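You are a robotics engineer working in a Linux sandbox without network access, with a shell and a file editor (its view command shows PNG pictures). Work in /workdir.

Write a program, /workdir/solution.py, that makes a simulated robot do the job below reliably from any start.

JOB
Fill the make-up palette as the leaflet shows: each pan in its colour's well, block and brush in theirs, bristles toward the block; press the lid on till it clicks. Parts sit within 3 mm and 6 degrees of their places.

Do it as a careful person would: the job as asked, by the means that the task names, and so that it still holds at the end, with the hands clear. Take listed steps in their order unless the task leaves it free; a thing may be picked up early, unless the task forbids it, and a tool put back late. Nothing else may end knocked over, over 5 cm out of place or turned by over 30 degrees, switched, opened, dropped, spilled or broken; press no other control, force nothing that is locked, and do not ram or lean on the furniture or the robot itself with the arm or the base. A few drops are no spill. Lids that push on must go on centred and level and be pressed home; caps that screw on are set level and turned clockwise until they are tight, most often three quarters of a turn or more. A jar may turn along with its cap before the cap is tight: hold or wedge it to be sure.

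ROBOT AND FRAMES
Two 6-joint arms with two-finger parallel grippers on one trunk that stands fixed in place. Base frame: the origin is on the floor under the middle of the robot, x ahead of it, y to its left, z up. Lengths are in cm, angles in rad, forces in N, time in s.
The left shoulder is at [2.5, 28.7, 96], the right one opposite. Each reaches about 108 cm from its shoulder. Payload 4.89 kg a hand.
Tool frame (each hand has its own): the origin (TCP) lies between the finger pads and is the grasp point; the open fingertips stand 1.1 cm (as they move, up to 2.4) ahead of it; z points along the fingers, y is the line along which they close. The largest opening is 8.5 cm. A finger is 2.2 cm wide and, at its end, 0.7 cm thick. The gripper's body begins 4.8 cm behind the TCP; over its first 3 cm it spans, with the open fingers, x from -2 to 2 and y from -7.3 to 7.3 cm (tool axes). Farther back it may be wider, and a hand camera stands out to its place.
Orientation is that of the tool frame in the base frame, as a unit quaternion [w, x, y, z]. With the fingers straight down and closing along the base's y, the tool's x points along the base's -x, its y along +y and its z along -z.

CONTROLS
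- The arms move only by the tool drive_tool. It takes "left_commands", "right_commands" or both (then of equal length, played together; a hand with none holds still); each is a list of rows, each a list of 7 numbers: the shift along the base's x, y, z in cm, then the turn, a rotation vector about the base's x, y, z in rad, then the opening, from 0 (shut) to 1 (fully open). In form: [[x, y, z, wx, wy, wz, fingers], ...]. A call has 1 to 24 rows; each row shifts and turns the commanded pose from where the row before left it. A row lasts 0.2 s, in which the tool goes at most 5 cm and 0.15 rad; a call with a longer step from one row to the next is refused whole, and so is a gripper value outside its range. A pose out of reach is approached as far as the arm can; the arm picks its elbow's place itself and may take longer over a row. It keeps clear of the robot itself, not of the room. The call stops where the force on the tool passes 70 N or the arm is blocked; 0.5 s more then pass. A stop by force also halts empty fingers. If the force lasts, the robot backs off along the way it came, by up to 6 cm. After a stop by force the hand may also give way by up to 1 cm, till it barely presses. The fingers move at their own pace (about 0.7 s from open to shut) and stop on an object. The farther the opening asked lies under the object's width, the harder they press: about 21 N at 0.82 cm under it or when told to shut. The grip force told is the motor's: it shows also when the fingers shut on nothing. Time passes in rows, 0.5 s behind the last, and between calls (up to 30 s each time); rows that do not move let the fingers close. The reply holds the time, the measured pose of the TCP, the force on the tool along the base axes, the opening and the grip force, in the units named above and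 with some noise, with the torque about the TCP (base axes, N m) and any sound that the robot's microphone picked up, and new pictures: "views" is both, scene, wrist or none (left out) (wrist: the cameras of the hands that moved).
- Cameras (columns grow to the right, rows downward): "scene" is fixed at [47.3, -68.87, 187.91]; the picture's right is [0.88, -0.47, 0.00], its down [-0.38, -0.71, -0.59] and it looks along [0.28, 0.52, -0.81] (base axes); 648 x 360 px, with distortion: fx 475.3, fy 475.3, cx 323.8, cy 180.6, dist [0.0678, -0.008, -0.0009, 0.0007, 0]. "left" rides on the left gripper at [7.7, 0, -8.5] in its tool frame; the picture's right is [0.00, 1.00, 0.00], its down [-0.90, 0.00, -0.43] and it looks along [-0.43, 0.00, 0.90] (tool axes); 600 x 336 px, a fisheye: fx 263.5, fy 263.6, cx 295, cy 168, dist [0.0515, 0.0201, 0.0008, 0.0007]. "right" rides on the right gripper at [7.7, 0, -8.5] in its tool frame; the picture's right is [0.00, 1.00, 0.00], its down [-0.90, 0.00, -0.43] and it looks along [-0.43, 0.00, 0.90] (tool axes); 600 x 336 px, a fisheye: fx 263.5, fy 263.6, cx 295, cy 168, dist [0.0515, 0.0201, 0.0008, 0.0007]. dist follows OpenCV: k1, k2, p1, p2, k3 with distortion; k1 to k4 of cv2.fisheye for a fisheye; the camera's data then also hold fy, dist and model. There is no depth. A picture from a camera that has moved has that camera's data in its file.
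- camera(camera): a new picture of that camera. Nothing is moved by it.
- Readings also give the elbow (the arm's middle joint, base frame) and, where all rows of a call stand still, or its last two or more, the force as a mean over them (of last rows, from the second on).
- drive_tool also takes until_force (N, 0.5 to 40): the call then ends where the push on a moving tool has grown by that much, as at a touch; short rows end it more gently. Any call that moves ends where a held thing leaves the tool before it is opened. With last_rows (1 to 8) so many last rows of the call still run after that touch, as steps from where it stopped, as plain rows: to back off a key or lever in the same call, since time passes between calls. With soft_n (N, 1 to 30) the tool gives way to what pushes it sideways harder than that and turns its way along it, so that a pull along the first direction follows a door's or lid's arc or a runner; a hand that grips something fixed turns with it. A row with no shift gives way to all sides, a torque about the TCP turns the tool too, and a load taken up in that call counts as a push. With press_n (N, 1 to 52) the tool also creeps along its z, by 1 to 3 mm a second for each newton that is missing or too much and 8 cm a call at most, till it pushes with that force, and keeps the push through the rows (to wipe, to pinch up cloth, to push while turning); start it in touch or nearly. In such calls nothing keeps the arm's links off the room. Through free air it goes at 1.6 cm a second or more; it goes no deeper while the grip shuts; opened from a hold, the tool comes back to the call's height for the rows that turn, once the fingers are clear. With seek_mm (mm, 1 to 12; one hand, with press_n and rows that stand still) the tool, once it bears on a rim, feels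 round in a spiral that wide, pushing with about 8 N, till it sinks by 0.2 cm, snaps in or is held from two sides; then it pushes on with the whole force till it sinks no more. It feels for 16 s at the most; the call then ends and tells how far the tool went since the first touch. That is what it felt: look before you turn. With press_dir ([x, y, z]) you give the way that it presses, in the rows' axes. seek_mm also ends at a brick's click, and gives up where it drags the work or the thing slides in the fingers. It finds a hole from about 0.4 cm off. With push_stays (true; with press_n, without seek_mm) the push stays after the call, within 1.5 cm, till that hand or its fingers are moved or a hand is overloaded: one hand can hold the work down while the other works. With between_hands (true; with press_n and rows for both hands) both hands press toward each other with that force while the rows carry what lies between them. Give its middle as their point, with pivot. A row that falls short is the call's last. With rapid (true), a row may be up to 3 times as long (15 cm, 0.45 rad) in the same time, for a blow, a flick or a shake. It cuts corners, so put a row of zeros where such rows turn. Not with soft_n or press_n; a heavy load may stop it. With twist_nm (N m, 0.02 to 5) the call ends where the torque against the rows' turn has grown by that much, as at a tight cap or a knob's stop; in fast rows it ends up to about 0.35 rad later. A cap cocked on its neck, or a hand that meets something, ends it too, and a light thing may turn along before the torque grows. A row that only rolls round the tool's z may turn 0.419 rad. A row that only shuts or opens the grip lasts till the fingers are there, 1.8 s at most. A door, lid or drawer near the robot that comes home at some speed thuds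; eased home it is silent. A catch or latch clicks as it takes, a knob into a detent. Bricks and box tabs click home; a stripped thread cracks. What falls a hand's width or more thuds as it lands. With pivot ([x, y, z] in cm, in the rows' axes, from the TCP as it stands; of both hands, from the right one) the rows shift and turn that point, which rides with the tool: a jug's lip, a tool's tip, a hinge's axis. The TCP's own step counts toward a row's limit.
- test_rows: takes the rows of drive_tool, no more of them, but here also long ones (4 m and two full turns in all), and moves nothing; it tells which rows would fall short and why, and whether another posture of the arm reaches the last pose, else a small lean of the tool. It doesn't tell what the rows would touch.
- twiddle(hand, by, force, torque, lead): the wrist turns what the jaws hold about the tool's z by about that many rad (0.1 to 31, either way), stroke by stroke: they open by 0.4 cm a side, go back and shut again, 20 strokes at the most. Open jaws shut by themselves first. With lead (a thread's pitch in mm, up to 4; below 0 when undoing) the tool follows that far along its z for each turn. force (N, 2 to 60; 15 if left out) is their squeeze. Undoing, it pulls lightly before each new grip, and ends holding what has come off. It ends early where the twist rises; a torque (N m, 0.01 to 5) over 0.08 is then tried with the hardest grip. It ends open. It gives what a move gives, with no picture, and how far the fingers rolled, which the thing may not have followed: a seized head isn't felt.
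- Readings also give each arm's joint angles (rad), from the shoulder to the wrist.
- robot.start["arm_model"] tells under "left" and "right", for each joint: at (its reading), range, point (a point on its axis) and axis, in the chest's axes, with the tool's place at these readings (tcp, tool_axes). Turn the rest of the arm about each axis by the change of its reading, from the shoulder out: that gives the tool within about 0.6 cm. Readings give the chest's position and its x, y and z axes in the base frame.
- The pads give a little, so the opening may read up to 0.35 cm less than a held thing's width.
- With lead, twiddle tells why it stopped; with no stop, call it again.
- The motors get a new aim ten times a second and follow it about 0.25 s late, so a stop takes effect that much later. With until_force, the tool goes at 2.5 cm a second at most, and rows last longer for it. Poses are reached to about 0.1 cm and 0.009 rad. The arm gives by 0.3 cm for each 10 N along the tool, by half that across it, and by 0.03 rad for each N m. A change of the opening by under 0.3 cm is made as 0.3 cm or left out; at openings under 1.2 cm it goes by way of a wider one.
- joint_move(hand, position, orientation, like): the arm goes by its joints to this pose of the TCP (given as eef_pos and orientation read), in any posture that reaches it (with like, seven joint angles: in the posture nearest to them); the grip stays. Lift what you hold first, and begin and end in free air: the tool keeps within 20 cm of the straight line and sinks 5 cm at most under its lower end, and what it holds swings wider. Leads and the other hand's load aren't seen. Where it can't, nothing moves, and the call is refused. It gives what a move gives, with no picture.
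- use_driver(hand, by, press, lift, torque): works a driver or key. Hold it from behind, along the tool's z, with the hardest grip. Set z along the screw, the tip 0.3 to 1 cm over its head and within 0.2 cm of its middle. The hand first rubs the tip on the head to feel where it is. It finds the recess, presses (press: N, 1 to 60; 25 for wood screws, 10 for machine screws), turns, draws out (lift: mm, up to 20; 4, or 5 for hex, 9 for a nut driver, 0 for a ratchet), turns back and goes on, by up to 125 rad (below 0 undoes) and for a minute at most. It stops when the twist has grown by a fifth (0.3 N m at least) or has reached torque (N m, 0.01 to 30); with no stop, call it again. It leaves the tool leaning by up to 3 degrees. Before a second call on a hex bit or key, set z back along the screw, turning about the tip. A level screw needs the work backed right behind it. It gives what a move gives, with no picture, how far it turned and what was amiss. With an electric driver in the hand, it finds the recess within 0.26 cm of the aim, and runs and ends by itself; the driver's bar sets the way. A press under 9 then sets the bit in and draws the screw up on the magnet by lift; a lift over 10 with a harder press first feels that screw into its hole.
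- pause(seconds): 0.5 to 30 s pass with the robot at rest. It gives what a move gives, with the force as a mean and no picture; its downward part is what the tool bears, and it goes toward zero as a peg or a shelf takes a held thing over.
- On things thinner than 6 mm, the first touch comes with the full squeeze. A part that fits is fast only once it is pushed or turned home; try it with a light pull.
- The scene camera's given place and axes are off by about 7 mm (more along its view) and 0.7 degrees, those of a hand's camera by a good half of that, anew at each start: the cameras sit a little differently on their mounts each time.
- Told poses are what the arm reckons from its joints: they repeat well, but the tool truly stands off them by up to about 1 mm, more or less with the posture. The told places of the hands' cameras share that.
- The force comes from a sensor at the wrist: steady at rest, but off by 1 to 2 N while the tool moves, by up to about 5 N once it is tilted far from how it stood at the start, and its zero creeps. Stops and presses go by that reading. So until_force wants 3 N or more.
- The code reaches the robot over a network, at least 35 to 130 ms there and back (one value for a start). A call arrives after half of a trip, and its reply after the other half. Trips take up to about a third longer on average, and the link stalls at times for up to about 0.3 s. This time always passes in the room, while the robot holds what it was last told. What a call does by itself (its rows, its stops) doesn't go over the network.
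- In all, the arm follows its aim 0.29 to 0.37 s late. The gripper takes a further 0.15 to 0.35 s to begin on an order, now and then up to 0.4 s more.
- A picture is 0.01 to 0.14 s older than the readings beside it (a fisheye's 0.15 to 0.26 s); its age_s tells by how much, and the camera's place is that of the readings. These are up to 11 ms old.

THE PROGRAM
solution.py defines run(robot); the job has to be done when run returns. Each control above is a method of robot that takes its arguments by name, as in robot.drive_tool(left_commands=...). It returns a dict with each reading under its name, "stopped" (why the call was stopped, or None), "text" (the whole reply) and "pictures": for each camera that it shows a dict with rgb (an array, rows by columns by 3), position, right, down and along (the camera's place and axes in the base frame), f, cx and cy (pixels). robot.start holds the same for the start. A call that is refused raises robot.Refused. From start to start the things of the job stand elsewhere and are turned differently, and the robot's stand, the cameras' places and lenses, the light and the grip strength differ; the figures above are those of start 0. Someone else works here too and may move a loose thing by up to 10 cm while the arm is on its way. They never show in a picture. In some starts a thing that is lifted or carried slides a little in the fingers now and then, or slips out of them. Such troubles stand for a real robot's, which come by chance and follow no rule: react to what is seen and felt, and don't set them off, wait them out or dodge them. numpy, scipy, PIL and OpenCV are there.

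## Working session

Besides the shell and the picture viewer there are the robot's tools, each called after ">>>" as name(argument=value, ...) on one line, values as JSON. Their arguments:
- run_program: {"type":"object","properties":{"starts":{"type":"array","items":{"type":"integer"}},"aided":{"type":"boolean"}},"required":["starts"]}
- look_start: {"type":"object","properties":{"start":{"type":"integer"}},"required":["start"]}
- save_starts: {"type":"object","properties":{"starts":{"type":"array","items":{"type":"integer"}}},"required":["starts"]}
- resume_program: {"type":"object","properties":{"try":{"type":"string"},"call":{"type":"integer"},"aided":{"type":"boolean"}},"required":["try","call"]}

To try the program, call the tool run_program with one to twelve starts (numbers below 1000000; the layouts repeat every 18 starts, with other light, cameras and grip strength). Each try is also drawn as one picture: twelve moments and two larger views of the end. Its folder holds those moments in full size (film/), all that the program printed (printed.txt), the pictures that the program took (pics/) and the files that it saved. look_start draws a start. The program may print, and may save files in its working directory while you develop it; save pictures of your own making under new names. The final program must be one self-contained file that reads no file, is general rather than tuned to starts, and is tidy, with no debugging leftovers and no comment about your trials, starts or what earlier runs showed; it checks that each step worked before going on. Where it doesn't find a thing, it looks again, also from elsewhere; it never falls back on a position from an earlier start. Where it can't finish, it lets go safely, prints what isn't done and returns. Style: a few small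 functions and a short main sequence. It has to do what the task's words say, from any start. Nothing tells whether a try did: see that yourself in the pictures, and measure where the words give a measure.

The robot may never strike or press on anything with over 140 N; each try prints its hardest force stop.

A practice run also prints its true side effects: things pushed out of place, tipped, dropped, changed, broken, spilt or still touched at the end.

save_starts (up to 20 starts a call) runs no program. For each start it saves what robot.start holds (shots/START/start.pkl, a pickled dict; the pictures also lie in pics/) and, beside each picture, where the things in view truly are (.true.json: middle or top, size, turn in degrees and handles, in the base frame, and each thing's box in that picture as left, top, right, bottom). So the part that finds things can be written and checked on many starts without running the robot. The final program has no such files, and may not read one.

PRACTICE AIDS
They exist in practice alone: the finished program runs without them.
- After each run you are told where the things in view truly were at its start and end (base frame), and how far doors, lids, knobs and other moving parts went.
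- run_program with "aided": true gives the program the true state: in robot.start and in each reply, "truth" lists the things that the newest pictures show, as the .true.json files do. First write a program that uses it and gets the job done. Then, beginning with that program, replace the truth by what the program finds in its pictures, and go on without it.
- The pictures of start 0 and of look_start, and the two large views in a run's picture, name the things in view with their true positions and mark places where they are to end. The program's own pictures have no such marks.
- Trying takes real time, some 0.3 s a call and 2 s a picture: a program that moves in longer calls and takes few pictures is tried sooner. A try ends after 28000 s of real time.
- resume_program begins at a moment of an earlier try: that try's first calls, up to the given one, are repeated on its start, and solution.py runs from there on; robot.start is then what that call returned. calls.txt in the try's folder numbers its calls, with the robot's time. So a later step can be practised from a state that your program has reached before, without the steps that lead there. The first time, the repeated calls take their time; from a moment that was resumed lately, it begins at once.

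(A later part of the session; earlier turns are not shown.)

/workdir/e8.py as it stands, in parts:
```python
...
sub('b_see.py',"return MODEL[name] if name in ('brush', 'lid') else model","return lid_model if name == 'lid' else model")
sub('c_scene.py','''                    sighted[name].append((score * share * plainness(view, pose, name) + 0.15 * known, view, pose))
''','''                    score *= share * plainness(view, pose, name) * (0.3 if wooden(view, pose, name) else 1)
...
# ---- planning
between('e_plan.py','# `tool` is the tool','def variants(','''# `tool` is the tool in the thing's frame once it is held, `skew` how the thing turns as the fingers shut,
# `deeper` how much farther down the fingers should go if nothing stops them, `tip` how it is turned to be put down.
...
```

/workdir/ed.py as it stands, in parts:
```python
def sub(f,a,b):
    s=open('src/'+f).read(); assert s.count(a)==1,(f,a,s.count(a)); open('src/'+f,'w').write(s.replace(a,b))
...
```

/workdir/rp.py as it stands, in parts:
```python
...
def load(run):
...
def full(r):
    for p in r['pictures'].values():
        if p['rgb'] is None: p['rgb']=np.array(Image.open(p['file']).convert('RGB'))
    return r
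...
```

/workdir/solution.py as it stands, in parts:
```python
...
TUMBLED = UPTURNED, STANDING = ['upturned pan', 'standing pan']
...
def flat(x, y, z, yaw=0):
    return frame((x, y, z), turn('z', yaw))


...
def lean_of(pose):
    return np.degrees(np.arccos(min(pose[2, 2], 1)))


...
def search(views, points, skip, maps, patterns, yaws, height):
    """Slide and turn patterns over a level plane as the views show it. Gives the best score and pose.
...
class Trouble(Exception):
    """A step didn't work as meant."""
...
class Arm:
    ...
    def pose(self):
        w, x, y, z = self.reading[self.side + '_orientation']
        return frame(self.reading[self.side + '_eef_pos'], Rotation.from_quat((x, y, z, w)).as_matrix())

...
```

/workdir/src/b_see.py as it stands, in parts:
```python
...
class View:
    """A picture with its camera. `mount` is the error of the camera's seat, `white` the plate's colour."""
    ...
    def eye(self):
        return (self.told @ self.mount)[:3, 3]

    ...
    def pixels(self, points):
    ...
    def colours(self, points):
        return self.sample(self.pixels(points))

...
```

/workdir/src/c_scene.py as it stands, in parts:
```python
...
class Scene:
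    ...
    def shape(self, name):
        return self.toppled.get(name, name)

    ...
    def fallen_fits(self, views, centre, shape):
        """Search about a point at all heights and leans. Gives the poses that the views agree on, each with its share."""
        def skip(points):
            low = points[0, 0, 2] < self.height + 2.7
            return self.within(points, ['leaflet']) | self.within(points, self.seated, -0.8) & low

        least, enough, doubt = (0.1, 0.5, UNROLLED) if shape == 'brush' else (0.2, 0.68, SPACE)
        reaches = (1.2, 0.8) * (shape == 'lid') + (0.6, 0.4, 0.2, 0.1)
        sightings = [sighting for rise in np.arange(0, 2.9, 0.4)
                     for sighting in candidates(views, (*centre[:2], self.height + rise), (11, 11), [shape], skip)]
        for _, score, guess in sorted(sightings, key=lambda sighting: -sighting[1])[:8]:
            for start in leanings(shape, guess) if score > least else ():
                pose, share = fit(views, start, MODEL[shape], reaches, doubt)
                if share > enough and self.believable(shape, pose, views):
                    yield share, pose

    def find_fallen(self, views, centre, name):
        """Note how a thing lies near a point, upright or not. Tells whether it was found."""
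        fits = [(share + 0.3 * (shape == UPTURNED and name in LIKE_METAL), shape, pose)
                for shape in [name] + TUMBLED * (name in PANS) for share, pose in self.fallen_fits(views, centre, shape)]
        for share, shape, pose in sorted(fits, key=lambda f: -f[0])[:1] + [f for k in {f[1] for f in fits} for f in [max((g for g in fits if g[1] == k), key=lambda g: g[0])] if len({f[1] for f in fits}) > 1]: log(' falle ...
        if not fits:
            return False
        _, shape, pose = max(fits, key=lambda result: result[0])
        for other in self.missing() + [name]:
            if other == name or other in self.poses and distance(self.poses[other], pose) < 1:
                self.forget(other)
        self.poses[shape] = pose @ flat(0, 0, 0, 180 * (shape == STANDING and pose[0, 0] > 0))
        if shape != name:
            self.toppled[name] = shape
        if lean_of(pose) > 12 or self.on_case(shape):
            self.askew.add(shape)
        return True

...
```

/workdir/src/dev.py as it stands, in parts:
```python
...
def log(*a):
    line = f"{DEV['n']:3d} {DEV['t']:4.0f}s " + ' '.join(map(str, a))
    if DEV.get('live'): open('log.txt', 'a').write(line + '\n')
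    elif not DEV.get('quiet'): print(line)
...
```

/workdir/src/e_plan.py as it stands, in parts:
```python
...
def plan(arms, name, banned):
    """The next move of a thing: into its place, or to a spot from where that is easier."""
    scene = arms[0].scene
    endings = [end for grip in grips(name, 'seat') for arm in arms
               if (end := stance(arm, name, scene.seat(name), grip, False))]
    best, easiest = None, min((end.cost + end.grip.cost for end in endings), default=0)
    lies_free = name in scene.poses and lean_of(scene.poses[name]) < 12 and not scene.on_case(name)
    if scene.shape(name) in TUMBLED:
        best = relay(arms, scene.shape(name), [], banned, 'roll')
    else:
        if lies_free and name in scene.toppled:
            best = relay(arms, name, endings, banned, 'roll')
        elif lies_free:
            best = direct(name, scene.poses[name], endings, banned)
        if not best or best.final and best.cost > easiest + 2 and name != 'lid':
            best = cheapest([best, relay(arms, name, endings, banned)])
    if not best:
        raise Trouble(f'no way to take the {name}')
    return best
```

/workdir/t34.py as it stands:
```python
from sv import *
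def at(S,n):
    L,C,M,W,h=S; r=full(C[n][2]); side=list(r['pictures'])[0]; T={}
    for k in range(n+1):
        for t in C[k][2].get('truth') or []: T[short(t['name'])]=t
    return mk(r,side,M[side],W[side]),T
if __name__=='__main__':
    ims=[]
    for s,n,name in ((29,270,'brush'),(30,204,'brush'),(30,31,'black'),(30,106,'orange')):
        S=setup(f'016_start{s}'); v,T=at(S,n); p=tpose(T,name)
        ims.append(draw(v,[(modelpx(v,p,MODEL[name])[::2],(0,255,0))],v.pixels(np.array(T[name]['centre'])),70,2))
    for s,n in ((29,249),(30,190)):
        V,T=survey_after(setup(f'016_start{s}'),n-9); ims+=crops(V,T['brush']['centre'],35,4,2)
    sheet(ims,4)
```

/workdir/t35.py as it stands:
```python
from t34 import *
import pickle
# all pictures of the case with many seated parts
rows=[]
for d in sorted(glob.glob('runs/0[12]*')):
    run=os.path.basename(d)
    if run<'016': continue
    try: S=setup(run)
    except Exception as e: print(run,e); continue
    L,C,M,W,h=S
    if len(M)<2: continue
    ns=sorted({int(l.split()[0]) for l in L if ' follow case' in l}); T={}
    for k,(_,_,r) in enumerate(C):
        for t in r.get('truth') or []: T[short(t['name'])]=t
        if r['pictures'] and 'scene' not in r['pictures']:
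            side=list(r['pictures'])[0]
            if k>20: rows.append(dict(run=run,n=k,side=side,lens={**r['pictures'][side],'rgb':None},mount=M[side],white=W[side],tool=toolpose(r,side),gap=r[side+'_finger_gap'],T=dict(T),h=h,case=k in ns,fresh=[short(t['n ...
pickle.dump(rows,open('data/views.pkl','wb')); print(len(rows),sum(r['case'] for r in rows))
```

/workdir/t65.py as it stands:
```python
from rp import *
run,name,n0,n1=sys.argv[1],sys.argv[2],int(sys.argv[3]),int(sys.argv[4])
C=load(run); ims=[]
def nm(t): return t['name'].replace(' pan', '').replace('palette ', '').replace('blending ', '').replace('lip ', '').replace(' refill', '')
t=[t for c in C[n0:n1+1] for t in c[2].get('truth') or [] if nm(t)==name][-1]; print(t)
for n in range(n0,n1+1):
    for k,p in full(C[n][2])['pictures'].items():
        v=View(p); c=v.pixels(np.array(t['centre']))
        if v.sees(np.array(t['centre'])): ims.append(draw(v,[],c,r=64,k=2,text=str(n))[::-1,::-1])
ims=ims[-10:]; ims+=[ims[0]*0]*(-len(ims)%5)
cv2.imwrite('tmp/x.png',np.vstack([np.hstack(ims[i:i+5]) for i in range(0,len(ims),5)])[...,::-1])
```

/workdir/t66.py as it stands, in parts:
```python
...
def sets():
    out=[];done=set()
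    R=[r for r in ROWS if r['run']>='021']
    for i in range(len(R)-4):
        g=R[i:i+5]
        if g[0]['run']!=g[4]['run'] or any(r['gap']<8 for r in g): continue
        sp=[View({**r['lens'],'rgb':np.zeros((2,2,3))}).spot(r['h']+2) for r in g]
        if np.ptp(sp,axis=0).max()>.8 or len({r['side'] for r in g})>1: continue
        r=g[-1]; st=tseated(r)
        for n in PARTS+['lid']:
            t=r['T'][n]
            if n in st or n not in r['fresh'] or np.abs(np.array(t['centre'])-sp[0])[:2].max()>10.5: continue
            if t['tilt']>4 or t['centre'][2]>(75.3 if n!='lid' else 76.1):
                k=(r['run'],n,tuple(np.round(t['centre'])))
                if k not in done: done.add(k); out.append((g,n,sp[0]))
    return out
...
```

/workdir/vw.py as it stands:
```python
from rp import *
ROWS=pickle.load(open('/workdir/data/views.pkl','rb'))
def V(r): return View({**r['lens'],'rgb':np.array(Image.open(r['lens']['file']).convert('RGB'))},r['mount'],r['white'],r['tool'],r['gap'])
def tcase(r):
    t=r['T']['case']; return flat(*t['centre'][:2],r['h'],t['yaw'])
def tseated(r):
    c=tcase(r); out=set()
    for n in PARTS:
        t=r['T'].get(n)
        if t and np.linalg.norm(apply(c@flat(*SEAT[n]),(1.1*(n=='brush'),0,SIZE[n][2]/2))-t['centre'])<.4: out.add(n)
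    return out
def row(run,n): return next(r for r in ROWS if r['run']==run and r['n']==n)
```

>>> run_program(starts=[90,91,92,93,94,95,96,97], aided=true)

```text
start 90: the program ran to its end; ended at 969 s after 317 calls; force stops 0; side effects: none; picture: runs/023_start90/film.png
truly, at the start (base frame, cm): palette case middle [94.5, 7.4, 75.0], turned -91.0 degrees; white pan middle [84.6, -30.4, 74.6], turned 144.0 degrees; beige pan middle [81.2, 44.2, 74.6], turned -21.0 degrees; brown pan middle [79.4, -29.9, 74.6], turned -173.0 degrees; black pan middle [91.9, 34.8, 75.0], turned -103.0 degrees; yellow pan middle [79.0, 36.5, 75.0], turned 167.0 degrees; orange pan middle [89.9, -30.3, 74.6], turned -83.0 degrees; red pan middle [90.2, 28.7, 75.0], turned -170.0 degrees; pink pan middle [86.1, -14.2, 75.0], turned -100.0 degrees; green pan middle [91.0, -14.9, 75.0], turned 160.0 degrees; teal pan middle [85.0, 28.1, 75.0], turned 99.0 degrees; blue pan middle [75.7, 41.9, 74.6], turned 95.0 degrees; purple pan middle [80.3, -14.2, 75.0], turned -91.0 degrees; blending block middle [97.2, 27.1, 75.1], turned -35.0 degrees; lip brush middle [96.8, -17.3, 75.0], turned -6.0 degrees; palette lid middle [73.9, 7.7, 75.9], turned -93.0 degrees
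truly, at the end (base frame, cm): palette case middle [95.2, 8.1, 75.0], turned -91.0 degrees; white pan middle [99.8, 17.4, 75.4], turned -92.0 degrees; beige pan middle [99.6, 13.0, 75.4], turned -1.0 degrees; brown pan middle [99.6, 8.6, 75.4], turned -91.0 degrees; black pan middle [99.5, 4.2, 75.4], turned -91.0 degrees; yellow pan middle [95.3, 17.5, 75.4], turned 179.0 degrees; orange pan middle [95.3, 13.0, 75.4], turned -1.0 degrees; red pan middle [95.2, 8.7, 75.4], turned 179.0 degrees; pink pan middle [95.1, 4.2, 75.4], turned -91.0 degrees; green pan middle [91.0, 17.6, 75.4], turned 179.0 degrees; teal pan middle [90.9, 13.1, 75.4], turned 89.0 degrees; blue pan middle [90.8, 8.8, 75.4], turned -1.0 degrees; purple pan middle [90.7, 4.4, 75.4], turned -91.0 degrees; blending block middle [98.8, -0.6, 75.5], turned -1.0 degrees; lip brush middle [92.7, -0.4, 75.8], turned -91.0 degrees; palette lid middle [95.2, 8.1, 76.7], turned -91.0 degrees
Once more: the left hand was stopped: stopped in row 18 (left hand): the held thing left the tool; the commanded pose is now the measured one.
Once more: the block slipped out.
Once more: the lid slipped out.
The palette is filled and shut.

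start 91: the program ran to its end; ended at 1345 s after 383 calls; force stops 0; side effects: none; picture: runs/023_start91/film.png
truly, at the start (base frame, cm): palette case middle [86.7, 0.9, 75.0], turned -89.0 degrees; white pan middle [75.3, -25.8, 75.0], turned -77.0 degrees; beige pan middle [80.5, 39.3, 74.6], turned -44.0 degrees; brown pan middle [84.2, -33.0, 74.6], turned 25.0 degrees; black pan middle [86.9, 29.8, 75.0], turned -103.0 degrees; yellow pan middle [77.1, 28.8, 75.0], turned 93.0 degrees; orange pan middle [82.5, -26.1, 75.0], turned 159.0 degrees; red pan middle [87.8, 21.0, 75.0], turned 12.0 degrees; pink pan middle [81.1, -19.2, 75.0], turned -100.0 degrees; green pan middle [101.6, -23.3, 74.6], turned 88.0 degrees; teal pan middle [81.1, 23.2, 75.0], turned -89.0 degrees; blue pan middle [75.3, 23.2, 75.0], turned -78.0 degrees; purple pan middle [75.3, -19.2, 75.0], turned -91.0 degrees; blending block middle [91.8, 26.5, 75.1], turned -84.0 degrees; lip brush middle [91.8, -22.3, 75.0], turned -6.0 degrees; palette lid middle [68.5, 3.1, 75.9], turned -95.0 degrees
truly, at the end (base frame, cm): palette case middle [86.9, 1.3, 75.0], turned -90.0 degrees; white pan middle [91.3, 10.6, 75.4], turned 0.0 degrees; beige pan middle [91.3, 6.2, 75.4], turned -90.0 degrees; brown pan middle [91.3, 1.8, 75.4], turned 90.0 degrees; black pan middle [91.3, -2.6, 75.4], turned -90.0 degrees; yellow pan middle [86.9, 10.6, 75.4], turned 90.0 degrees; orange pan middle [86.9, 6.2, 75.4], turned -180.0 degrees; red pan middle [86.9, 1.9, 75.4], turned -90.0 degrees; pink pan middle [86.9, -2.5, 75.4], turned -90.0 degrees; green pan middle [82.5, 10.6, 75.4], turned 90.0 degrees; teal pan middle [82.5, 6.2, 75.4], turned -90.0 degrees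; blue pan middle [82.6, 1.8, 75.4], turned -90.0 degrees; purple pan middle [82.5, -2.6, 75.4], turned -90.0 degrees; blending block middle [90.8, -7.3, 75.5], turned -180.0 degrees; lip brush middle [84.6, -7.4, 75.8], turned -90.0 degrees; palette lid middle [86.9, 1.3, 76.7], turned -90.0 degrees
Once more: the white slipped out.
Once more: the right hand was stopped: stopped in row 13 (right hand): the held thing left the tool; the commanded pose is now the measured one.
Once more: the green slipped out.
Once more: the brush slipped out.
Once more: the block slipped out.
The palette is filled and shut.

start 92: the program ran to its end; ended at 1375 s after 407 calls; force stops 0; side effects: none; picture: runs/023_start92/film.png
truly, at the start (base frame, cm): palette case middle [88.0, 10.4, 75.0], turned 89.0 degrees; white pan middle [86.0, -18.5, 75.0], turned 9.0 degrees; beige pan middle [80.8, 46.8, 74.6], turned -88.0 degrees; brown pan middle [81.5, -18.7, 75.0], turned -88.0 degrees; black pan middle [86.9, 39.8, 75.0], turned -103.0 degrees; yellow pan middle [75.3, 39.8, 75.0], turned -87.0 degrees; orange pan middle [76.7, -24.1, 74.6], turned -91.0 degrees; red pan middle [88.7, 26.4, 74.6], turned 24.0 degrees; pink pan middle [81.1, -9.2, 75.0], turned -100.0 degrees; green pan middle [99.8, -14.2, 74.6], turned -121.0 degrees; teal pan middle [77.3, 34.4, 75.0], turned -57.0 degrees; blue pan middle [70.7, 46.2, 74.6], turned 53.0 degrees; purple pan middle [75.3, -9.2, 75.0], turned -91.0 degrees; blending block middle [100.4, 37.7, 74.8], turned 101.0 degrees; lip brush middle [92.4, -8.8, 75.0], turned -40.0 degrees; palette lid middle [69.5, 13.8, 75.9], turned -87.0 degrees
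truly, at the end (base frame, cm): palette case middle [88.2, 11.0, 75.0], turned 90.0 degrees; white pan middle [83.8, 1.6, 75.4], turned 180.0 degrees; beige pan middle [83.8, 6.0, 75.4], turned 90.0 degrees; brown pan middle [83.8, 10.4, 75.4], turned -90.0 degrees; black pan middle [83.9, 14.8, 75.4], turned -90.0 degrees; yellow pan middle [88.2, 1.5, 75.4], turned -90.0 degrees; orange pan middle [88.2, 6.0, 75.4], turned -91.0 degrees; red pan middle [88.2, 10.4, 75.4], turned 90.0 degrees; pink pan middle [88.2, 14.8, 75.4], turned -91.0 degrees; green pan middle [92.5, 1.5, 75.4], turned 179.0 degrees; teal pan middle [92.6, 6.0, 75.4], turned 0.0 degrees; blue pan middle [92.6, 10.4, 75.4], turned 90.0 degrees; purple pan middle [92.6, 14.7, 75.4], turned -90.0 degrees; blending block middle [84.4, 19.6, 75.5], turned -90.0 degrees; lip brush middle [90.7, 19.5, 75.8], turned -90.0 degrees; palette lid middle [88.2, 11.0, 76.7], turned -90.0 degrees
Once more: the left hand was stopped: stopped in row 14 (left hand): the held thing left the tool; the commanded pose is now the measured one.
Once more: the teal slipped out.
Once more: the brush slipped out.
Once more: the fingers did not get round the brush.
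Once more: the fingers did not get round the brush.
Once more: the fingers did not get round the brush.
Once more: the block slipped out.
Once more: the left hand was stopped: stopped in row 7 (left hand): the held thing left the tool; the commanded pose is now the measured one.
The palette is filled and shut.

start 93: the program ran to its end; ended at 1255 s after 366 calls; force stops 0; side effects: none; picture: runs/023_start93/film.png
truly, at the start (base frame, cm): palette case middle [88.6, 13.0, 75.0], turned -93.0 degrees; white pan middle [74.7, -14.0, 75.0], turned -77.0 degrees; beige pan middle [81.7, 49.1, 74.6], turned -172.0 degrees; brown pan middle [84.8, -23.4, 74.6], turned 154.0 degrees; black pan middle [84.8, 39.4, 75.0], turned -136.0 degrees; yellow pan middle [73.6, 41.5, 75.0], turned 19.0 degrees; orange pan middle [78.9, -25.8, 74.6], turned 45.0 degrees; red pan middle [86.9, 33.2, 75.0], turned -81.0 degrees; pink pan middle [81.1, -9.2, 75.0], turned -100.0 degrees; green pan middle [96.8, -3.7, 74.6], turned -150.0 degrees; teal pan middle [81.1, 33.2, 75.0], turned -89.0 degrees; blue pan middle [75.3, 33.2, 75.0], turned -78.0 degrees; purple pan middle [75.3, -9.2, 75.0], turned -91.0 degrees; blending block middle [92.3, 31.1, 75.1], turned 90.0 degrees; lip brush middle [97.5, -12.1, 74.6], turned 175.0 degrees; palette lid middle [68.4, 13.5, 75.9], turned -83.0 degrees
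truly, at the end (base frame, cm): palette case middle [88.9, 13.6, 75.0], turned -93.0 degrees; white pan middle [93.8, 22.7, 75.4], turned -93.0 degrees; beige pan middle [93.6, 18.3, 75.4], turned 177.0 degrees; brown pan middle [93.3, 13.9, 75.4], turned 177.0 degrees; black pan middle [93.1, 9.5, 75.4], turned 87.0 degrees; yellow pan middle [89.4, 22.9, 75.4], turned -3.0 degrees; orange pan middle [89.2, 18.5, 75.4], turned 87.0 degrees; red pan middle [88.9, 14.1, 75.4], turned -93.0 degrees; pink pan middle [88.7, 9.8, 75.4], turned -93.0 degrees; green pan middle [85.0, 23.2, 75.4], turned 177.0 degrees; teal pan middle [84.8, 18.8, 75.4], turned -93.0 degrees; blue pan middle [84.6, 14.4, 75.4], turned -93.0 degrees; purple pan middle [84.3, 10.0, 75.4], turned -93.0 degrees; blending block middle [92.3, 4.8, 75.5], turned 87.0 degrees; lip brush middle [86.2, 5.1, 75.8], turned -93.0 degrees; palette lid middle [88.9, 13.6, 76.7], turned -93.0 degrees
Once more: the black slipped out.
Once more: the green slipped out.
Once more: the brush slipped out.
Once more: the block slipped out.
The palette is filled and shut.

start 94: the program ran to its end; ended at 1467 s after 414 calls; force stops 0; side effects: none; picture: runs/023_start94/film.png
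truly, at the start (base frame, cm): palette case middle [87.6, 22.3, 75.0], turned -88.0 degrees; white pan middle [86.8, -10.7, 75.0], turned 13.0 degrees; beige pan middle [81.1, 49.8, 75.0], turned -90.0 degrees; brown pan middle [77.4, -11.6, 75.6], turned 176.0 degrees; black pan middle [84.4, 56.8, 74.6], turned -49.0 degrees; yellow pan middle [73.8, 50.9, 75.0], turned 49.0 degrees; orange pan middle [88.7, -0.2, 75.0], turned -113.0 degrees; red pan middle [89.8, 41.1, 75.0], turned -88.0 degrees; pink pan middle [80.2, -4.9, 75.0], turned -10.0 degrees; green pan middle [101.9, -4.3, 74.6], turned -73.0 degrees; teal pan middle [81.1, 43.2, 75.0], turned -89.0 degrees; blue pan middle [75.0, 41.0, 75.0], turned -81.0 degrees; purple pan middle [80.2, -10.6, 75.0], turned -2.0 degrees; blending block middle [92.7, 47.4, 75.1], turned -175.0 degrees; lip brush middle [83.3, 5.8, 75.0], turned 84.0 degrees; palette lid middle [67.8, 24.6, 75.9], turned -90.0 degrees
truly, at the end (base frame, cm): palette case middle [87.5, 22.8, 75.0], turned -88.0 degrees; white pan middle [91.6, 32.3, 75.4], turned 2.0 degrees; beige pan middle [91.7, 27.9, 75.4], turned -88.0 degrees; brown pan middle [91.9, 23.5, 75.4], turned -179.0 degrees; black pan middle [92.0, 19.1, 75.4], turned 2.0 degrees; yellow pan middle [87.2, 32.1, 75.4], turned -178.0 degrees; orange pan middle [87.3, 27.7, 75.4], turned -88.0 degrees; red pan middle [87.5, 23.3, 75.4], turned -179.0 degrees; pink pan middle [87.6, 19.0, 75.4], turned 2.0 degrees; green pan middle [82.8, 32.0, 75.4], turned 2.0 degrees; teal pan middle [82.9, 27.6, 75.4], turned -88.0 degrees; blue pan middle [83.1, 23.2, 75.4], turned -178.0 degrees; purple pan middle [83.3, 18.8, 75.4], turned 2.0 degrees; blending block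 middle [91.6, 14.3, 75.5], turned -178.0 degrees; lip brush middle [85.5, 14.1, 75.8], turned -88.0 degrees; palette lid middle [87.5, 22.8, 76.7], turned -88.0 degrees
Once more: the white slipped out.
Once more: the yellow slipped out.
Once more: the green slipped out.
Once more: the brush slipped out.
Once more: the block slipped out.
The palette is filled and shut.

start 95: the program ran to its end; ended at 880 s after 274 calls; force stops 0; side effects: none; picture: runs/023_start95/film.png
truly, at the start (base frame, cm): palette case middle [93.2, 13.9, 75.0], turned -86.0 degrees; white pan middle [85.5, -15.3, 75.0], turned -71.0 degrees; beige pan middle [86.3, 41.6, 75.0], turned 32.0 degrees; brown pan middle [80.5, -25.7, 74.6], turned 165.0 degrees; black pan middle [91.3, 39.8, 75.0], turned -103.0 degrees; yellow pan middle [76.3, 48.9, 74.6], turned -178.0 degrees; orange pan middle [80.3, -16.7, 75.0], turned -160.0 degrees; red pan middle [91.2, 33.2, 75.0], turned -81.0 degrees; pink pan middle [86.1, -9.2, 75.0], turned -100.0 degrees; green pan middle [91.9, -9.2, 75.0], turned -79.0 degrees; teal pan middle [86.1, 32.7, 75.0], turned -30.0 degrees; blue pan middle [79.6, 33.3, 75.0], turned -78.0 degrees; purple pan middle [80.3, -9.2, 75.0], turned -91.0 degrees; blending block middle [106.9, 37.1, 74.8], turned 167.0 degrees; lip brush middle [98.0, -8.7, 75.0], turned -163.0 degrees; palette lid middle [73.8, 12.9, 75.9], turned -94.0 degrees
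truly, at the end (base frame, cm): palette case middle [93.7, 14.9, 75.0], turned -86.0 degrees; white pan middle [97.4, 24.5, 75.4], turned 4.0 degrees; beige pan middle [97.7, 20.1, 75.4], turned 94.0 degrees; brown pan middle [98.0, 15.8, 75.4], turned -177.0 degrees; black pan middle [98.3, 11.4, 75.4], turned -86.0 degrees; yellow pan middle [93.1, 24.3, 75.4], turned -176.0 degrees; orange pan middle [93.4, 19.8, 75.4], turned -176.0 degrees; red pan middle [93.7, 15.5, 75.4], turned -86.0 degrees; pink pan middle [94.0, 11.1, 75.4], turned -86.0 degrees; green pan middle [88.7, 24.0, 75.4], turned -86.0 degrees; teal pan middle [89.0, 19.6, 75.4], turned 4.0 degrees; blue pan middle [89.3, 15.2, 75.4], turned -86.0 degrees; purple pan middle [89.6, 10.8, 75.4], turned -86.0 degrees; blending block middle [98.0, 6.6, 75.5], turned -176.0 degrees; lip brush middle [92.0, 6.2, 75.8], turned -86.0 degrees; palette lid middle [93.7, 14.9, 76.7], turned -86.0 degrees
Once more: the brush slipped out.
Once more: the block slipped out.
The palette is filled and shut.

start 96: the program ran to its end; ended at 3719 s after 1180 calls; force stops 0; side effects: none; picture: runs/023_start96/film.png
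truly, at the start (base frame, cm): palette case middle [86.8, 5.8, 75.0], turned -91.0 degrees; white pan middle [75.3, -20.8, 75.0], turned -77.0 degrees; beige pan middle [74.0, 34.0, 75.0], turned -38.0 degrees; brown pan middle [78.0, -27.4, 74.6], turned -106.0 degrees; black pan middle [86.9, 34.8, 75.0], turned -103.0 degrees; yellow pan middle [71.6, 41.9, 74.6], turned 33.0 degrees; orange pan middle [82.7, -21.9, 75.0], turned 124.0 degrees; red pan middle [86.9, 28.2, 75.0], turned -81.0 degrees; pink pan middle [81.1, -14.2, 75.0], turned -100.0 degrees; green pan middle [97.1, -13.3, 74.6], turned 88.0 degrees; teal pan middle [81.1, 28.2, 75.0], turned -89.0 degrees; blue pan middle [75.3, 28.2, 75.0], turned -78.0 degrees; purple pan middle [75.3, -14.2, 75.0], turned -91.0 degrees; blending block middle [98.9, 33.0, 74.8], turned 63.0 degrees; lip brush middle [104.6, -19.1, 74.6], turned -172.0 degrees; palette lid middle [69.3, 9.4, 75.9], turned -88.0 degrees
truly, at the end (base frame, cm): palette case middle [86.8, 5.9, 75.0], turned -91.0 degrees; white pan middle [80.2, -8.0, 76.0], turned -95.0 degrees; beige pan middle [87.3, 15.0, 76.3], turned -160.0 degrees; brown pan middle [91.2, 6.4, 75.4], turned -1.0 degrees; black pan middle [91.2, 2.0, 75.4], turned -1.0 degrees; yellow pan middle [62.9, -9.1, 74.6], turned 59.0 degrees; orange pan middle [87.0, 10.9, 75.4], turned 89.0 degrees; red pan middle [86.8, 6.5, 75.4], turned -91.0 degrees; pink pan middle [86.8, 2.1, 75.4], turned -91.0 degrees; green pan middle [97.1, -13.3, 74.6], turned 88.0 degrees; teal pan middle [81.1, 28.2, 75.0], turned -89.0 degrees; blue pan middle [75.3, 28.2, 75.0], turned -78.0 degrees; purple pan middle [75.3, -14.2, 75.0], turned -91.0 degrees; blending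 block middle [103.7, 31.7, 74.8], turned 57.0 degrees; lip brush middle [104.6, -19.1, 74.6], turned -172.0 degrees; palette lid middle [69.3, 9.4, 75.9], turned -88.0 degrees
Once more: the black slipped out.
Once more: the beige slipped out.
Once more: no way to take the beige.
Once more: the beige is not where it was.
Once more: the beige is not where it was.
Once more: the white slipped out.
Once more: the white is not to be seen.
Once more: the white is not where it was.
Once more: the white is not to be seen.
Not in place: beige, white, yellow, purple, blue, teal, green, brush, block, lid

start 97: the program ran to its end; ended at 1157 s after 331 calls; force stops 0; side effects: none; picture: runs/023_start97/film.png
truly, at the start (base frame, cm): palette case middle [88.4, 14.6, 75.0], turned -90.0 degrees; white pan middle [83.7, -20.2, 74.6], turned -47.0 degrees; beige pan middle [80.4, 52.3, 74.6], turned -169.0 degrees; brown pan middle [80.0, -11.7, 75.0], turned -74.0 degrees; black pan middle [85.1, 44.4, 75.0], turned -1.0 degrees; yellow pan middle [75.3, 44.8, 75.0], turned -87.0 degrees; orange pan middle [85.8, -11.5, 75.0], turned -92.0 degrees; red pan middle [86.9, 38.2, 75.0], turned -81.0 degrees; pink pan middle [79.8, -5.1, 75.0], turned -98.0 degrees; green pan middle [85.6, -4.9, 75.0], turned -77.0 degrees; teal pan middle [81.1, 38.2, 75.0], turned -89.0 degrees; blue pan middle [73.5, 37.6, 75.0], turned -83.0 degrees; purple pan middle [74.0, -5.3, 75.0], turned -89.0 degrees; blending block middle [91.8, 41.5, 75.1], turned -84.0 degrees; lip brush middle [90.6, -7.9, 75.0], turned -4.0 degrees; palette lid middle [69.9, 18.8, 75.9], turned -92.0 degrees
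truly, at the end (base frame, cm): palette case middle [88.6, 15.0, 75.0], turned -90.0 degrees; white pan middle [93.0, 24.3, 75.4], turned 0.0 degrees; beige pan middle [93.0, 19.9, 75.4], turned 90.0 degrees; brown pan middle [92.9, 15.6, 75.4], turned -90.0 degrees; black pan middle [92.9, 11.2, 75.4], turned 0.0 degrees; yellow pan middle [88.6, 24.4, 75.4], turned -90.0 degrees; orange pan middle [88.6, 20.0, 75.4], turned -90.0 degrees; red pan middle [88.6, 15.6, 75.4], turned -90.0 degrees; pink pan middle [88.6, 11.2, 75.4], turned -90.0 degrees; green pan middle [84.2, 24.4, 75.4], turned -91.0 degrees; teal pan middle [84.2, 20.0, 75.4], turned 180.0 degrees; blue pan middle [84.2, 15.6, 75.4], turned -90.0 degrees; purple pan middle [84.2, 11.2, 75.4], turned -90.0 degrees; blending block middle [92.3, 6.4, 75.5], turned -90.0 degrees; lip brush middle [86.2, 6.4, 75.8], turned -90.0 degrees; palette lid middle [88.6, 15.0, 76.7], turned -90.0 degrees
Once more: the beige slipped out.
Once more: the teal slipped out.
Once more: the green slipped out.
Once more: the lid slipped out.
The palette is filled and shut.
```

```bash
cd /workdir; python3 lg.py '023_start96' | cut -c1-260 | head -40; python3 lg.py '023_start92' 'brush' | cut -c1-260;  grep fallen runs/023_start96/log.txt | cut -c1-140 | head -20
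```

```text
== runs/023_start96/log.txt
 [survey]
28 79s black  L10/-12>-1c0.4 !NOTE drop black 5 8 !black slipped out [survey]
51 203s black  L10/-75>-1c0.6 i0.39 i0.06
62 264s brown  R25/-105>-1c1.7 i0.06
72 294s beige  L15/142>-1c2.0 !NOTE drop beige 18 21 !beige slipped out [survey] !no way to take beige [survey]
122 523s beige  L5/1>-1c0.5 -beige beige:0.43/-0.11,0.19 -beige beige:0.52/0.12,0.9 !beige is not where it was [survey]
139 635s beige  L35/0>-31c10.7 relay -beige beige:0.61/-0.47,0.04 -beige beige:0.61/-0.25,0.12 !beige is not where it was [survey]
168 771s white  L15/12>-1c0.6 !NOTE drop white 5 8 !white slipped out [survey] -white !white is not to be seen [survey]
240 1213s white  L40/2>-1c5.0
242 1251s white  L35/2>-1c1.7 -white white:0.68/0.07,-0.2 -white white:0.36/0.17,-0.13 !white is not where it was [survey] -white !white is not to be seen [survey]
309 1656s pink  R5/-10>-1c0.3 i0.07
318 1707s red  L0/9>-1c0.4 i0.04
328 1732s orange  L25/-56>-91c1.3 i0.49 i0.06
339 1759s yellow  L0/-56>-31c21.8 relay i-0.
347 1782s yellow  L0/-31>-31c21.5 relay i0.04
355 1800s yellow  L0/-31>-31c21.5 relay i-0.01
363 1819s yellow  L0/-31>-31c21.5 relay i0.01
371 1837s yellow  L0/-31>-31c21.5 relay i0.01
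379 1855s yellow  L0/-31>-31c21.5 relay i-0.01
387 1874s yellow  L0/-31>-31c21.5 relay i-0.02
395 1892s yellow  L0/-31>-31c21.5 relay i0.01
403 1911s yellow  L0/-31>-31c21.5 relay i0.02
411 1930s yellow  L0/-31>-31c21.5 relay i-0.02
419 1949s yellow  L0/-31>-31c21.5 relay i0.01
427 1967s yellow  L0/-31>-31c21.5 relay i-0.01
435 1986s yellow  L0/-31>-31c21.5 relay i-0.01
443 2004s yellow  L0/-31>-31c21.5 relay i-0.
451 2023s yellow  L0/-31>-31c21.5 relay i0.01
459 2041s yellow  L0/-31>-31c21.5 relay i0.01
467 2060s yellow  L0/-31>-31c21.5 relay i0.01
475 2079s yellow  L0/-31>-31c21.5 relay i0.03
483 2098s yellow  L0/-31>-31c21.5 relay i0.03
491 2117s yellow  L0/-31>-31c21.5 relay i0.02
499 2135s yellow  L0/-31>-31c21.5 relay i0.01
507 2154s yellow  L0/-31>-31c21.5 relay i-0.01
515 2173s yellow  L0/-31>-31c21.5 relay i-0.01
523 2191s yellow  L0/-31>-31c21.5 relay i-0.03
531 2209s yellow  L0/-31>-31c21.5 relay i-0.
539 2228s yellow  L0/-31>-31c21.5 relay i-0.
== runs/023_start92/log.txt
179 556s brush  R5/50>150c3.2 relay g0.99 i-0.01
187 579s brush  L20/-30>-0c0.8 g0.99 !NOTE drop brush 5 8 !brush slipped out [survey] sits* block 0.77 0.80 7.6
210 670s brush  L-22/-42>-31c2.6 relay brush:0.39/0.06,0.05 g1.47 !fingers did not get round brush [survey] sits* block 0.72 0.48 10.6
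242 784s brush  L-18/-42>-31c2.9 relay brush:0.54/0.11,0.29 g1.56 !fingers did not get round brush [survey] sits* block 0.85 0.90 10.6 -brush
263 870s brush  L-21/-39>-30c2.6 relay brush:0.45/0.11,0.19 g1.53 !fingers did not get round brush [survey] sits* block 0.69 0.82 7.0
366 1261s brush  L-21/-39>-30c2.6 relay brush:0.52/0.01,0.16 g1.23 i0.03
374 1282s brush  L10/-120>-150c3.7w ROLL-58 -brush brush:0.96/0.04,-0.27 g7.2 i0.03
382 1306s brush  L20/-60>-0c1.0 g0.99 i0.08
 51  203s  fallen black black 1.00 [88.19 20.7  74.06] yaw 14.6 lean 0 E[0.09 0.   0.11] 1
 95  393s  fallen beige standing pan 0.87 [87.06 15.76 75.17] yaw 107.5 lean 36 E[ 0.19 -0.   -0.  ] -1 tilt55
298 1560s  fallen beige standing pan 0.85 [87.13 15.7  75.16] yaw 106.8 lean 34 E[ 0.22 -0.04  0.01] -1 tilt55
```

View /workdir/runs/023_start96/film.png

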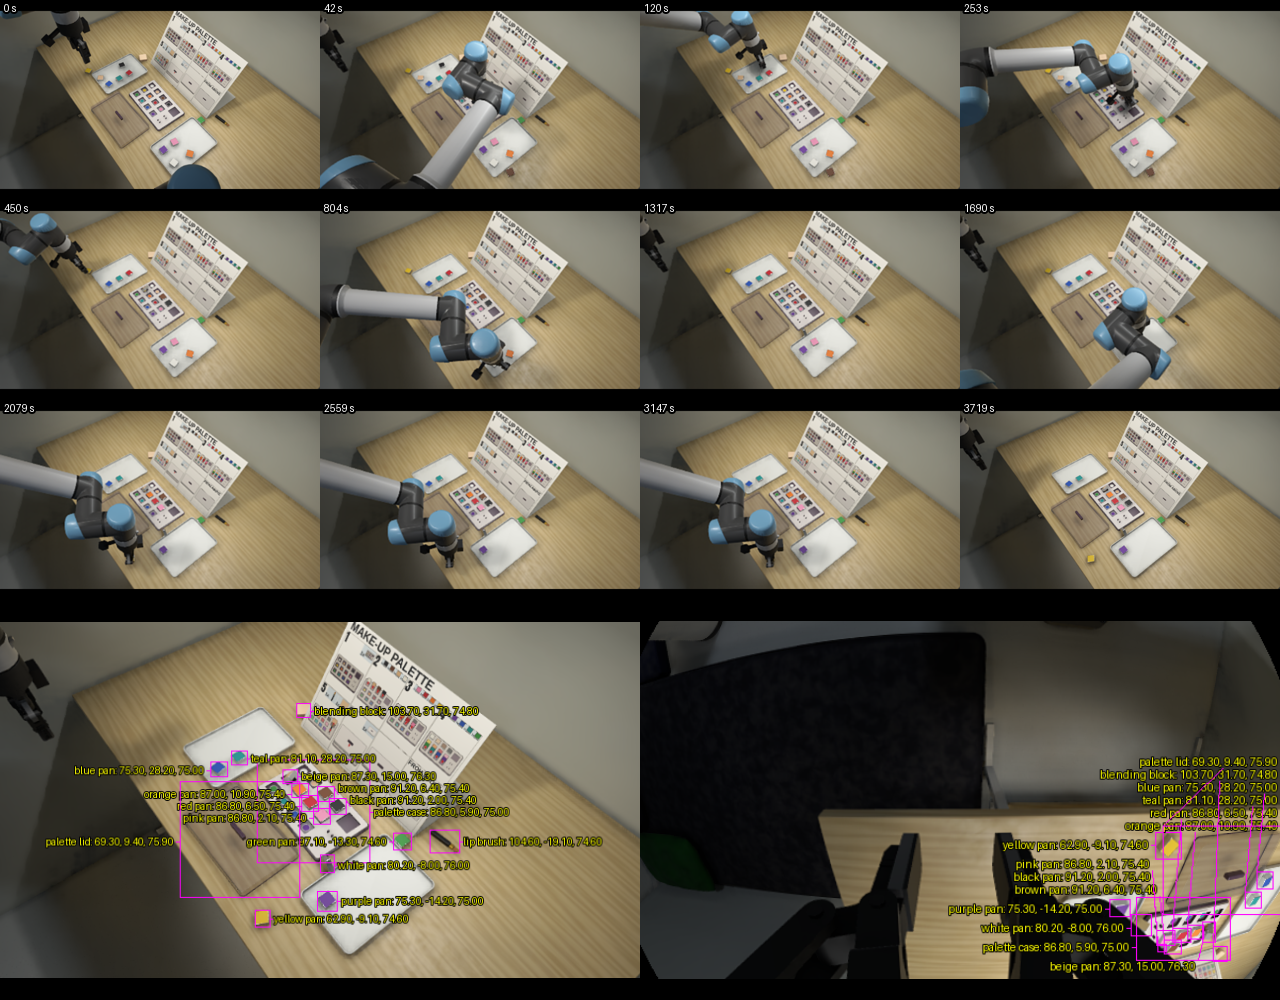

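```bash
cd /workdir; python3 t35.py | tail -1; python3 t65.py 023_start96 beige 280 298; cp tmp/x.png tmp/a.png; python3 t65.py 023_start96 white 290 309; python3 -c "
import cv2,numpy as np
a,b=cv2.imread('tmp/a.png'),cv2.imread('tmp/x.png'); cv2.imwrite('tmp/x.png',np.vstack([a[-256:],b[-256:]]))"; sed -i "s/r\['run'\]>='021'/r['run']>=os.environ.get('R','021')/" t66.py; R=023 OMP_NUM_THREADS=1 timeout 550 python3 t66.py 'beige|white|teal|green|yellow|black'
```

```text
8828 3105
{'name': 'beige pan', 'centre': [87.2, 15.0, 76.3], 'size': [2.8, 2.8, 1.3], 'yaw': -162.0, 'tilt': 55, 'foot_top_z': [74.7, 77.9]}
{'name': 'white pan', 'centre': [80.2, -8.0, 76.0], 'size': [2.8, 2.8, 1.3], 'yaw': -95.0, 'tilt': 90, 'foot_top_z': [74.0, 77.9]}
start91 81 white z75.5 tilt158 off[-1. -3.] ->  None lean False 46s
start93 52 black z75.3 tilt36 off[0. 5.] ->  [-0.  -0.1  0. ] lean 36 49s
start93 213 green z75.4 tilt90 off[-4. -4.] -> standing pan [ 0. -0. -0.] lean 4 38s
start93 237 green z74.7 tilt180 off[-0. -0.] -> upturned pan [ 0.1  0.2 -0.1] lean 2 34s
start94 103 white z75.9 tilt180 off[-2.  2.] -> upturned pan [-0.1  0.1 -0.1] lean 5 48s
start96 95 beige z76.3 tilt55 off[-0. -1.] -> standing pan [ 0.2 -0.  -0. ] lean 36 46s
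start96 196 white z76.0 tilt90 off[-4. -7.] ->  None lean False 48s
start97 71 beige z75.9 tilt0 off[-0.  1.] ->  [ 0.  -0.1 -0. ] lean 1 47s
start97 213 green z76.7 tilt0 off[ 1. -0.] ->  [-0.1 -0.1  0.1] lean 1 45s
```

View /workdir/tmp/x.png

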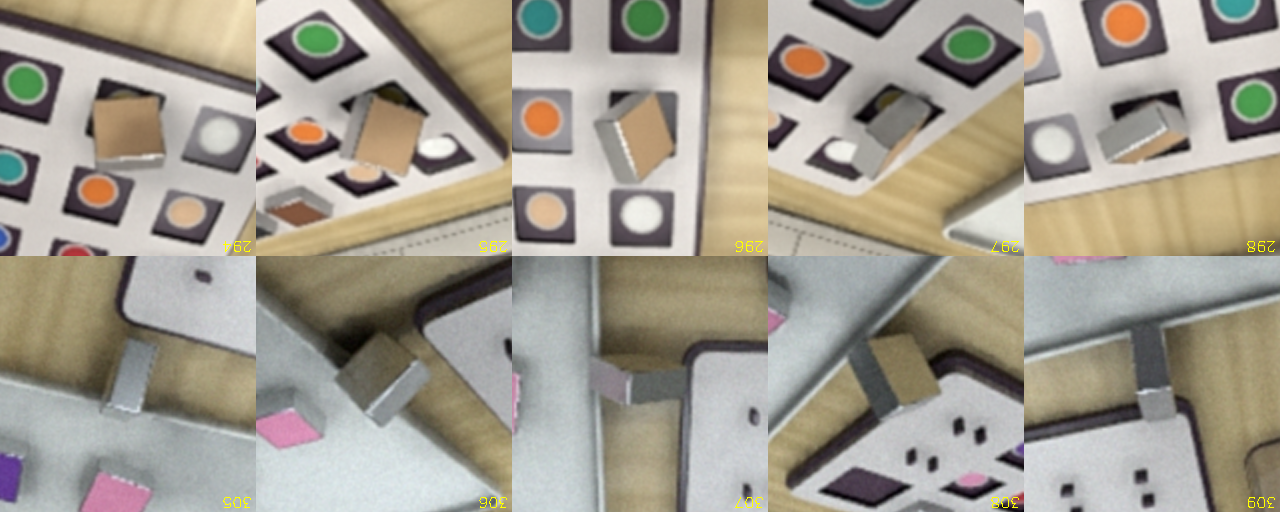

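```bash
cd /workdir; cat > t68.py <<'E'
from vw import *
best=[]
for r in ROWS:
    t=r['T'].get('leaflet')
    if not t or r['gap']<8: continue
    v=View({**r['lens'],'rgb':np.zeros((336,600,3))},r['mount']); 
    c=np.array(t['centre']); px=v.pixels(c)
    best.append((np.linalg.norm(px-(300,168))+5*np.linalg.norm(v.eye()-c),r['run'],r['n']))
print(len(best),sorted(best)[:3], [k for k in ROWS[0]['T']])
E
python3 t68.py; ls -t tmp | head -40 | tr '\n' ' '; ls tmp | grep -i leaf; ls pics | head
```

```text
947 [(np.float64(339.42900543318), '023_start97', 68), (np.float64(357.04831859683543), '023_start96', 48), (np.float64(368.9976496060184), '023_start96', 92)] ['case', 'white', 'beige', 'brown', 'black', 'yellow', 'orange', 'red', 'pink', 'green', 'teal', 'blue', 'purple', 'block', 'brush', 'lid']
x.png a.png sheet.png tumbled.pkl t54.pkl a.txt b.txt keep_solution.py s18.png s16.png t9a.txt t9b.txt rows.pkl sheet2.py sheet6.png sheet4.png sheet2.png sheet0.png sheet.py b.png d.png c.png scenes2.png scenes1.png scenes0.png 
```

```bash
cd /workdir; python3 - <<'E'
from rp import *
import json
# rectify the leaflet from the scene camera of several runs
ims=[]
for run in ('023_start91','023_start95','022_start64'):
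    C=load(run); r=full(C[0][2]); v=View(r['pictures']['scene'])
    l=[x for x in open(f'runs/{run}/log.txt') if 'keep leaflet' in x][0]; nums=re.findall(r'-?\d+\.?\d*',l.split('leaflet')[1]); x,y,z=map(float,nums[1:4])
    u,w=np.meshgrid(np.arange(22,-22,-.04),np.arange(32,0,-.04))
    P=np.dstack([x+w*np.sin(np.radians(20)),y+u,z+w*np.cos(np.radians(20))])
    im=v.colours(P); ims.append(im/np.percentile(im,99)*255)
    print(run,v.eye())
cv2.imwrite('tmp/x.png',cv2.resize(np.hstack(ims[:2]).clip(0,255).astype(np.uint8),None,fx=.7,fy=.7)[...,::-1])
E
```

```text
023_start91 [ 52.   -59.   146.62]
023_start95 [ 36.83  65.35 148.81]
022_start64 [ 32.5    8.3  212.94]
```

View /workdir/tmp/x.png

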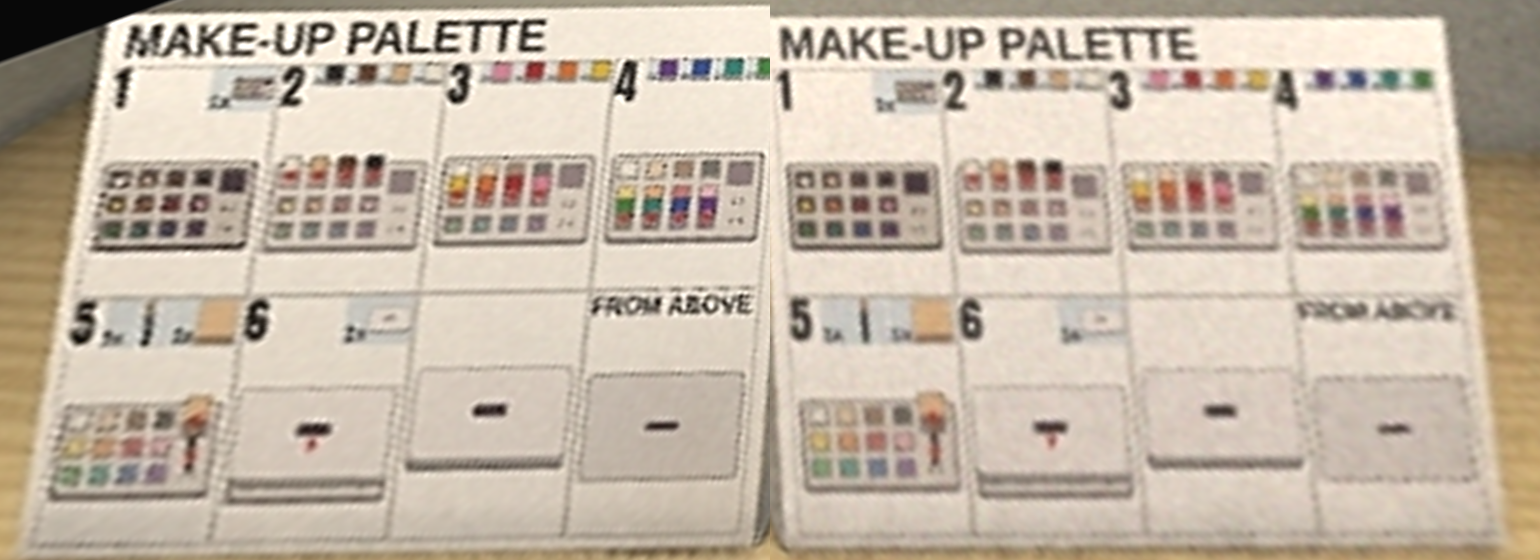

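```bash
cd /workdir; python3 - <<'E'
from ed import *
sub('c_scene.py',"""        self.poses[shape] = pose @ flat(0, 0, 0, 180 * (shape == STANDING and pose[0, 0] > 0))
""","""        easier_turned = pose[2, 0] < 0 if lean_of(pose) > 12 else pose[0, 0] > 0
        self.poses[shape] = pose @ flat(0, 0, 0, 180 * (shape == STANDING and easier_turned))
""")
sub('e_plan.py',"""    if scene.shape(name) in TUMBLED:
        best""","""    if lies_free and not endings:
        raise Trouble(f'the place of the {name} is blocked')
    if scene.shape(name) in TUMBLED:
        best""")
sub('c_scene.py','''"""Search about a point at all heights and leans. Gives the poses that the views agree on, each with its share."""''','''"""Search about a point at all heights and leans. Gives the poses that fit the views, each with its share."""''')
E
python3 mk.py final; cat > lint.py <<'E'
import ast,re,collections
s=open('solution.py').read(); t=ast.parse(s)
used=collections.Counter(re.findall(r'\w+',s))
for n in ast.walk(t):
    if isinstance(n,(ast.FunctionDef,ast.ClassDef)) and used[n.name]<2: print('unused',n.name)
    if isinstance(n,ast.Name) and isinstance(n.ctx,ast.Store) and used[n.id]<2: print('unused name',n.id,n.lineno)
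    if isinstance(n,ast.alias) and used[(n.asname or n.name)]<2: print('import',n.name)
    if isinstance(n,ast.FunctionDef):
        st={x.id for x in ast.walk(n) if isinstance(x,ast.Name) and isinstance(x.ctx,ast.Store)}|{a.arg for a in n.args.args}
        ld={x.id for x in ast.walk(n) if isinstance(x,ast.Name) and isinstance(x.ctx,ast.Load)}
        if st-ld-{'_','self'}: print(n.name,st-ld)
        if n.end_lineno-n.lineno>28: print('long',n.name,n.end_lineno-n.lineno)
for i,l in enumerate(s.splitlines(),1):
    if len(l)>120: print(i,len(l),l.strip()[:60])
    if re.search(r'DEV|log\(|truth|open\(',l): print('LEFT',i,l)
E
python3 lint.py
```

```text
1566 lines
unused run
42 124 WALLS = [((side * 7.8, 0), (0.4, 22, 1.27)) for side in (-1,
LEFT 193     change, tint = np.log(colours / COLOUR[name]), np.log(COLOUR[name]) - np.log(COLOUR[name]).mean()
LEFT 206     return np.log(colours[..., 0] / colours[..., 2]) / 0.4
LEFT 226     shade = np.log(profiles.mean(-1))
LEFT 234         change = np.log((profiles + 0.15) / (shaded + 0.15))
367 122 return [(rim if view.gap > 2 else np.vstack([rim[(rim[:, 0] 
LEFT 483     shade = minimum_filter(np.log(colours.mean(-1)), 3)
LEFT 528         shade = np.log(colours + 0.06)
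529 121 scores += whole * np.array([spun(oblongness(spun(shade, yaw)
620 124 return name in self.poses.keys() - self.seated and self.with
655 123 walls = [(self.poses[tray] @ flat(*place, 0), size) for tray
700 123 bare = np.max([(np.abs(warmth(view.colours(points)) - 1.05) 
739 121 for shape in [name] + TUMBLED * (name in PANS) for share, po
773 126 for name, score, pose in candidates([view], view.spot(self.h
LEFT 836     face = np.log(view.colours(apply(pose, points)))
858 122 return np.percentile(handle.mean(-1), 15) < 0.55 and np.medi
1136 125 under, wanted, anchors, turns = apply(flat(0, 0, 0, yaw), gr
1337 123 """Hover over the thing and look at it closely, else from ab
```

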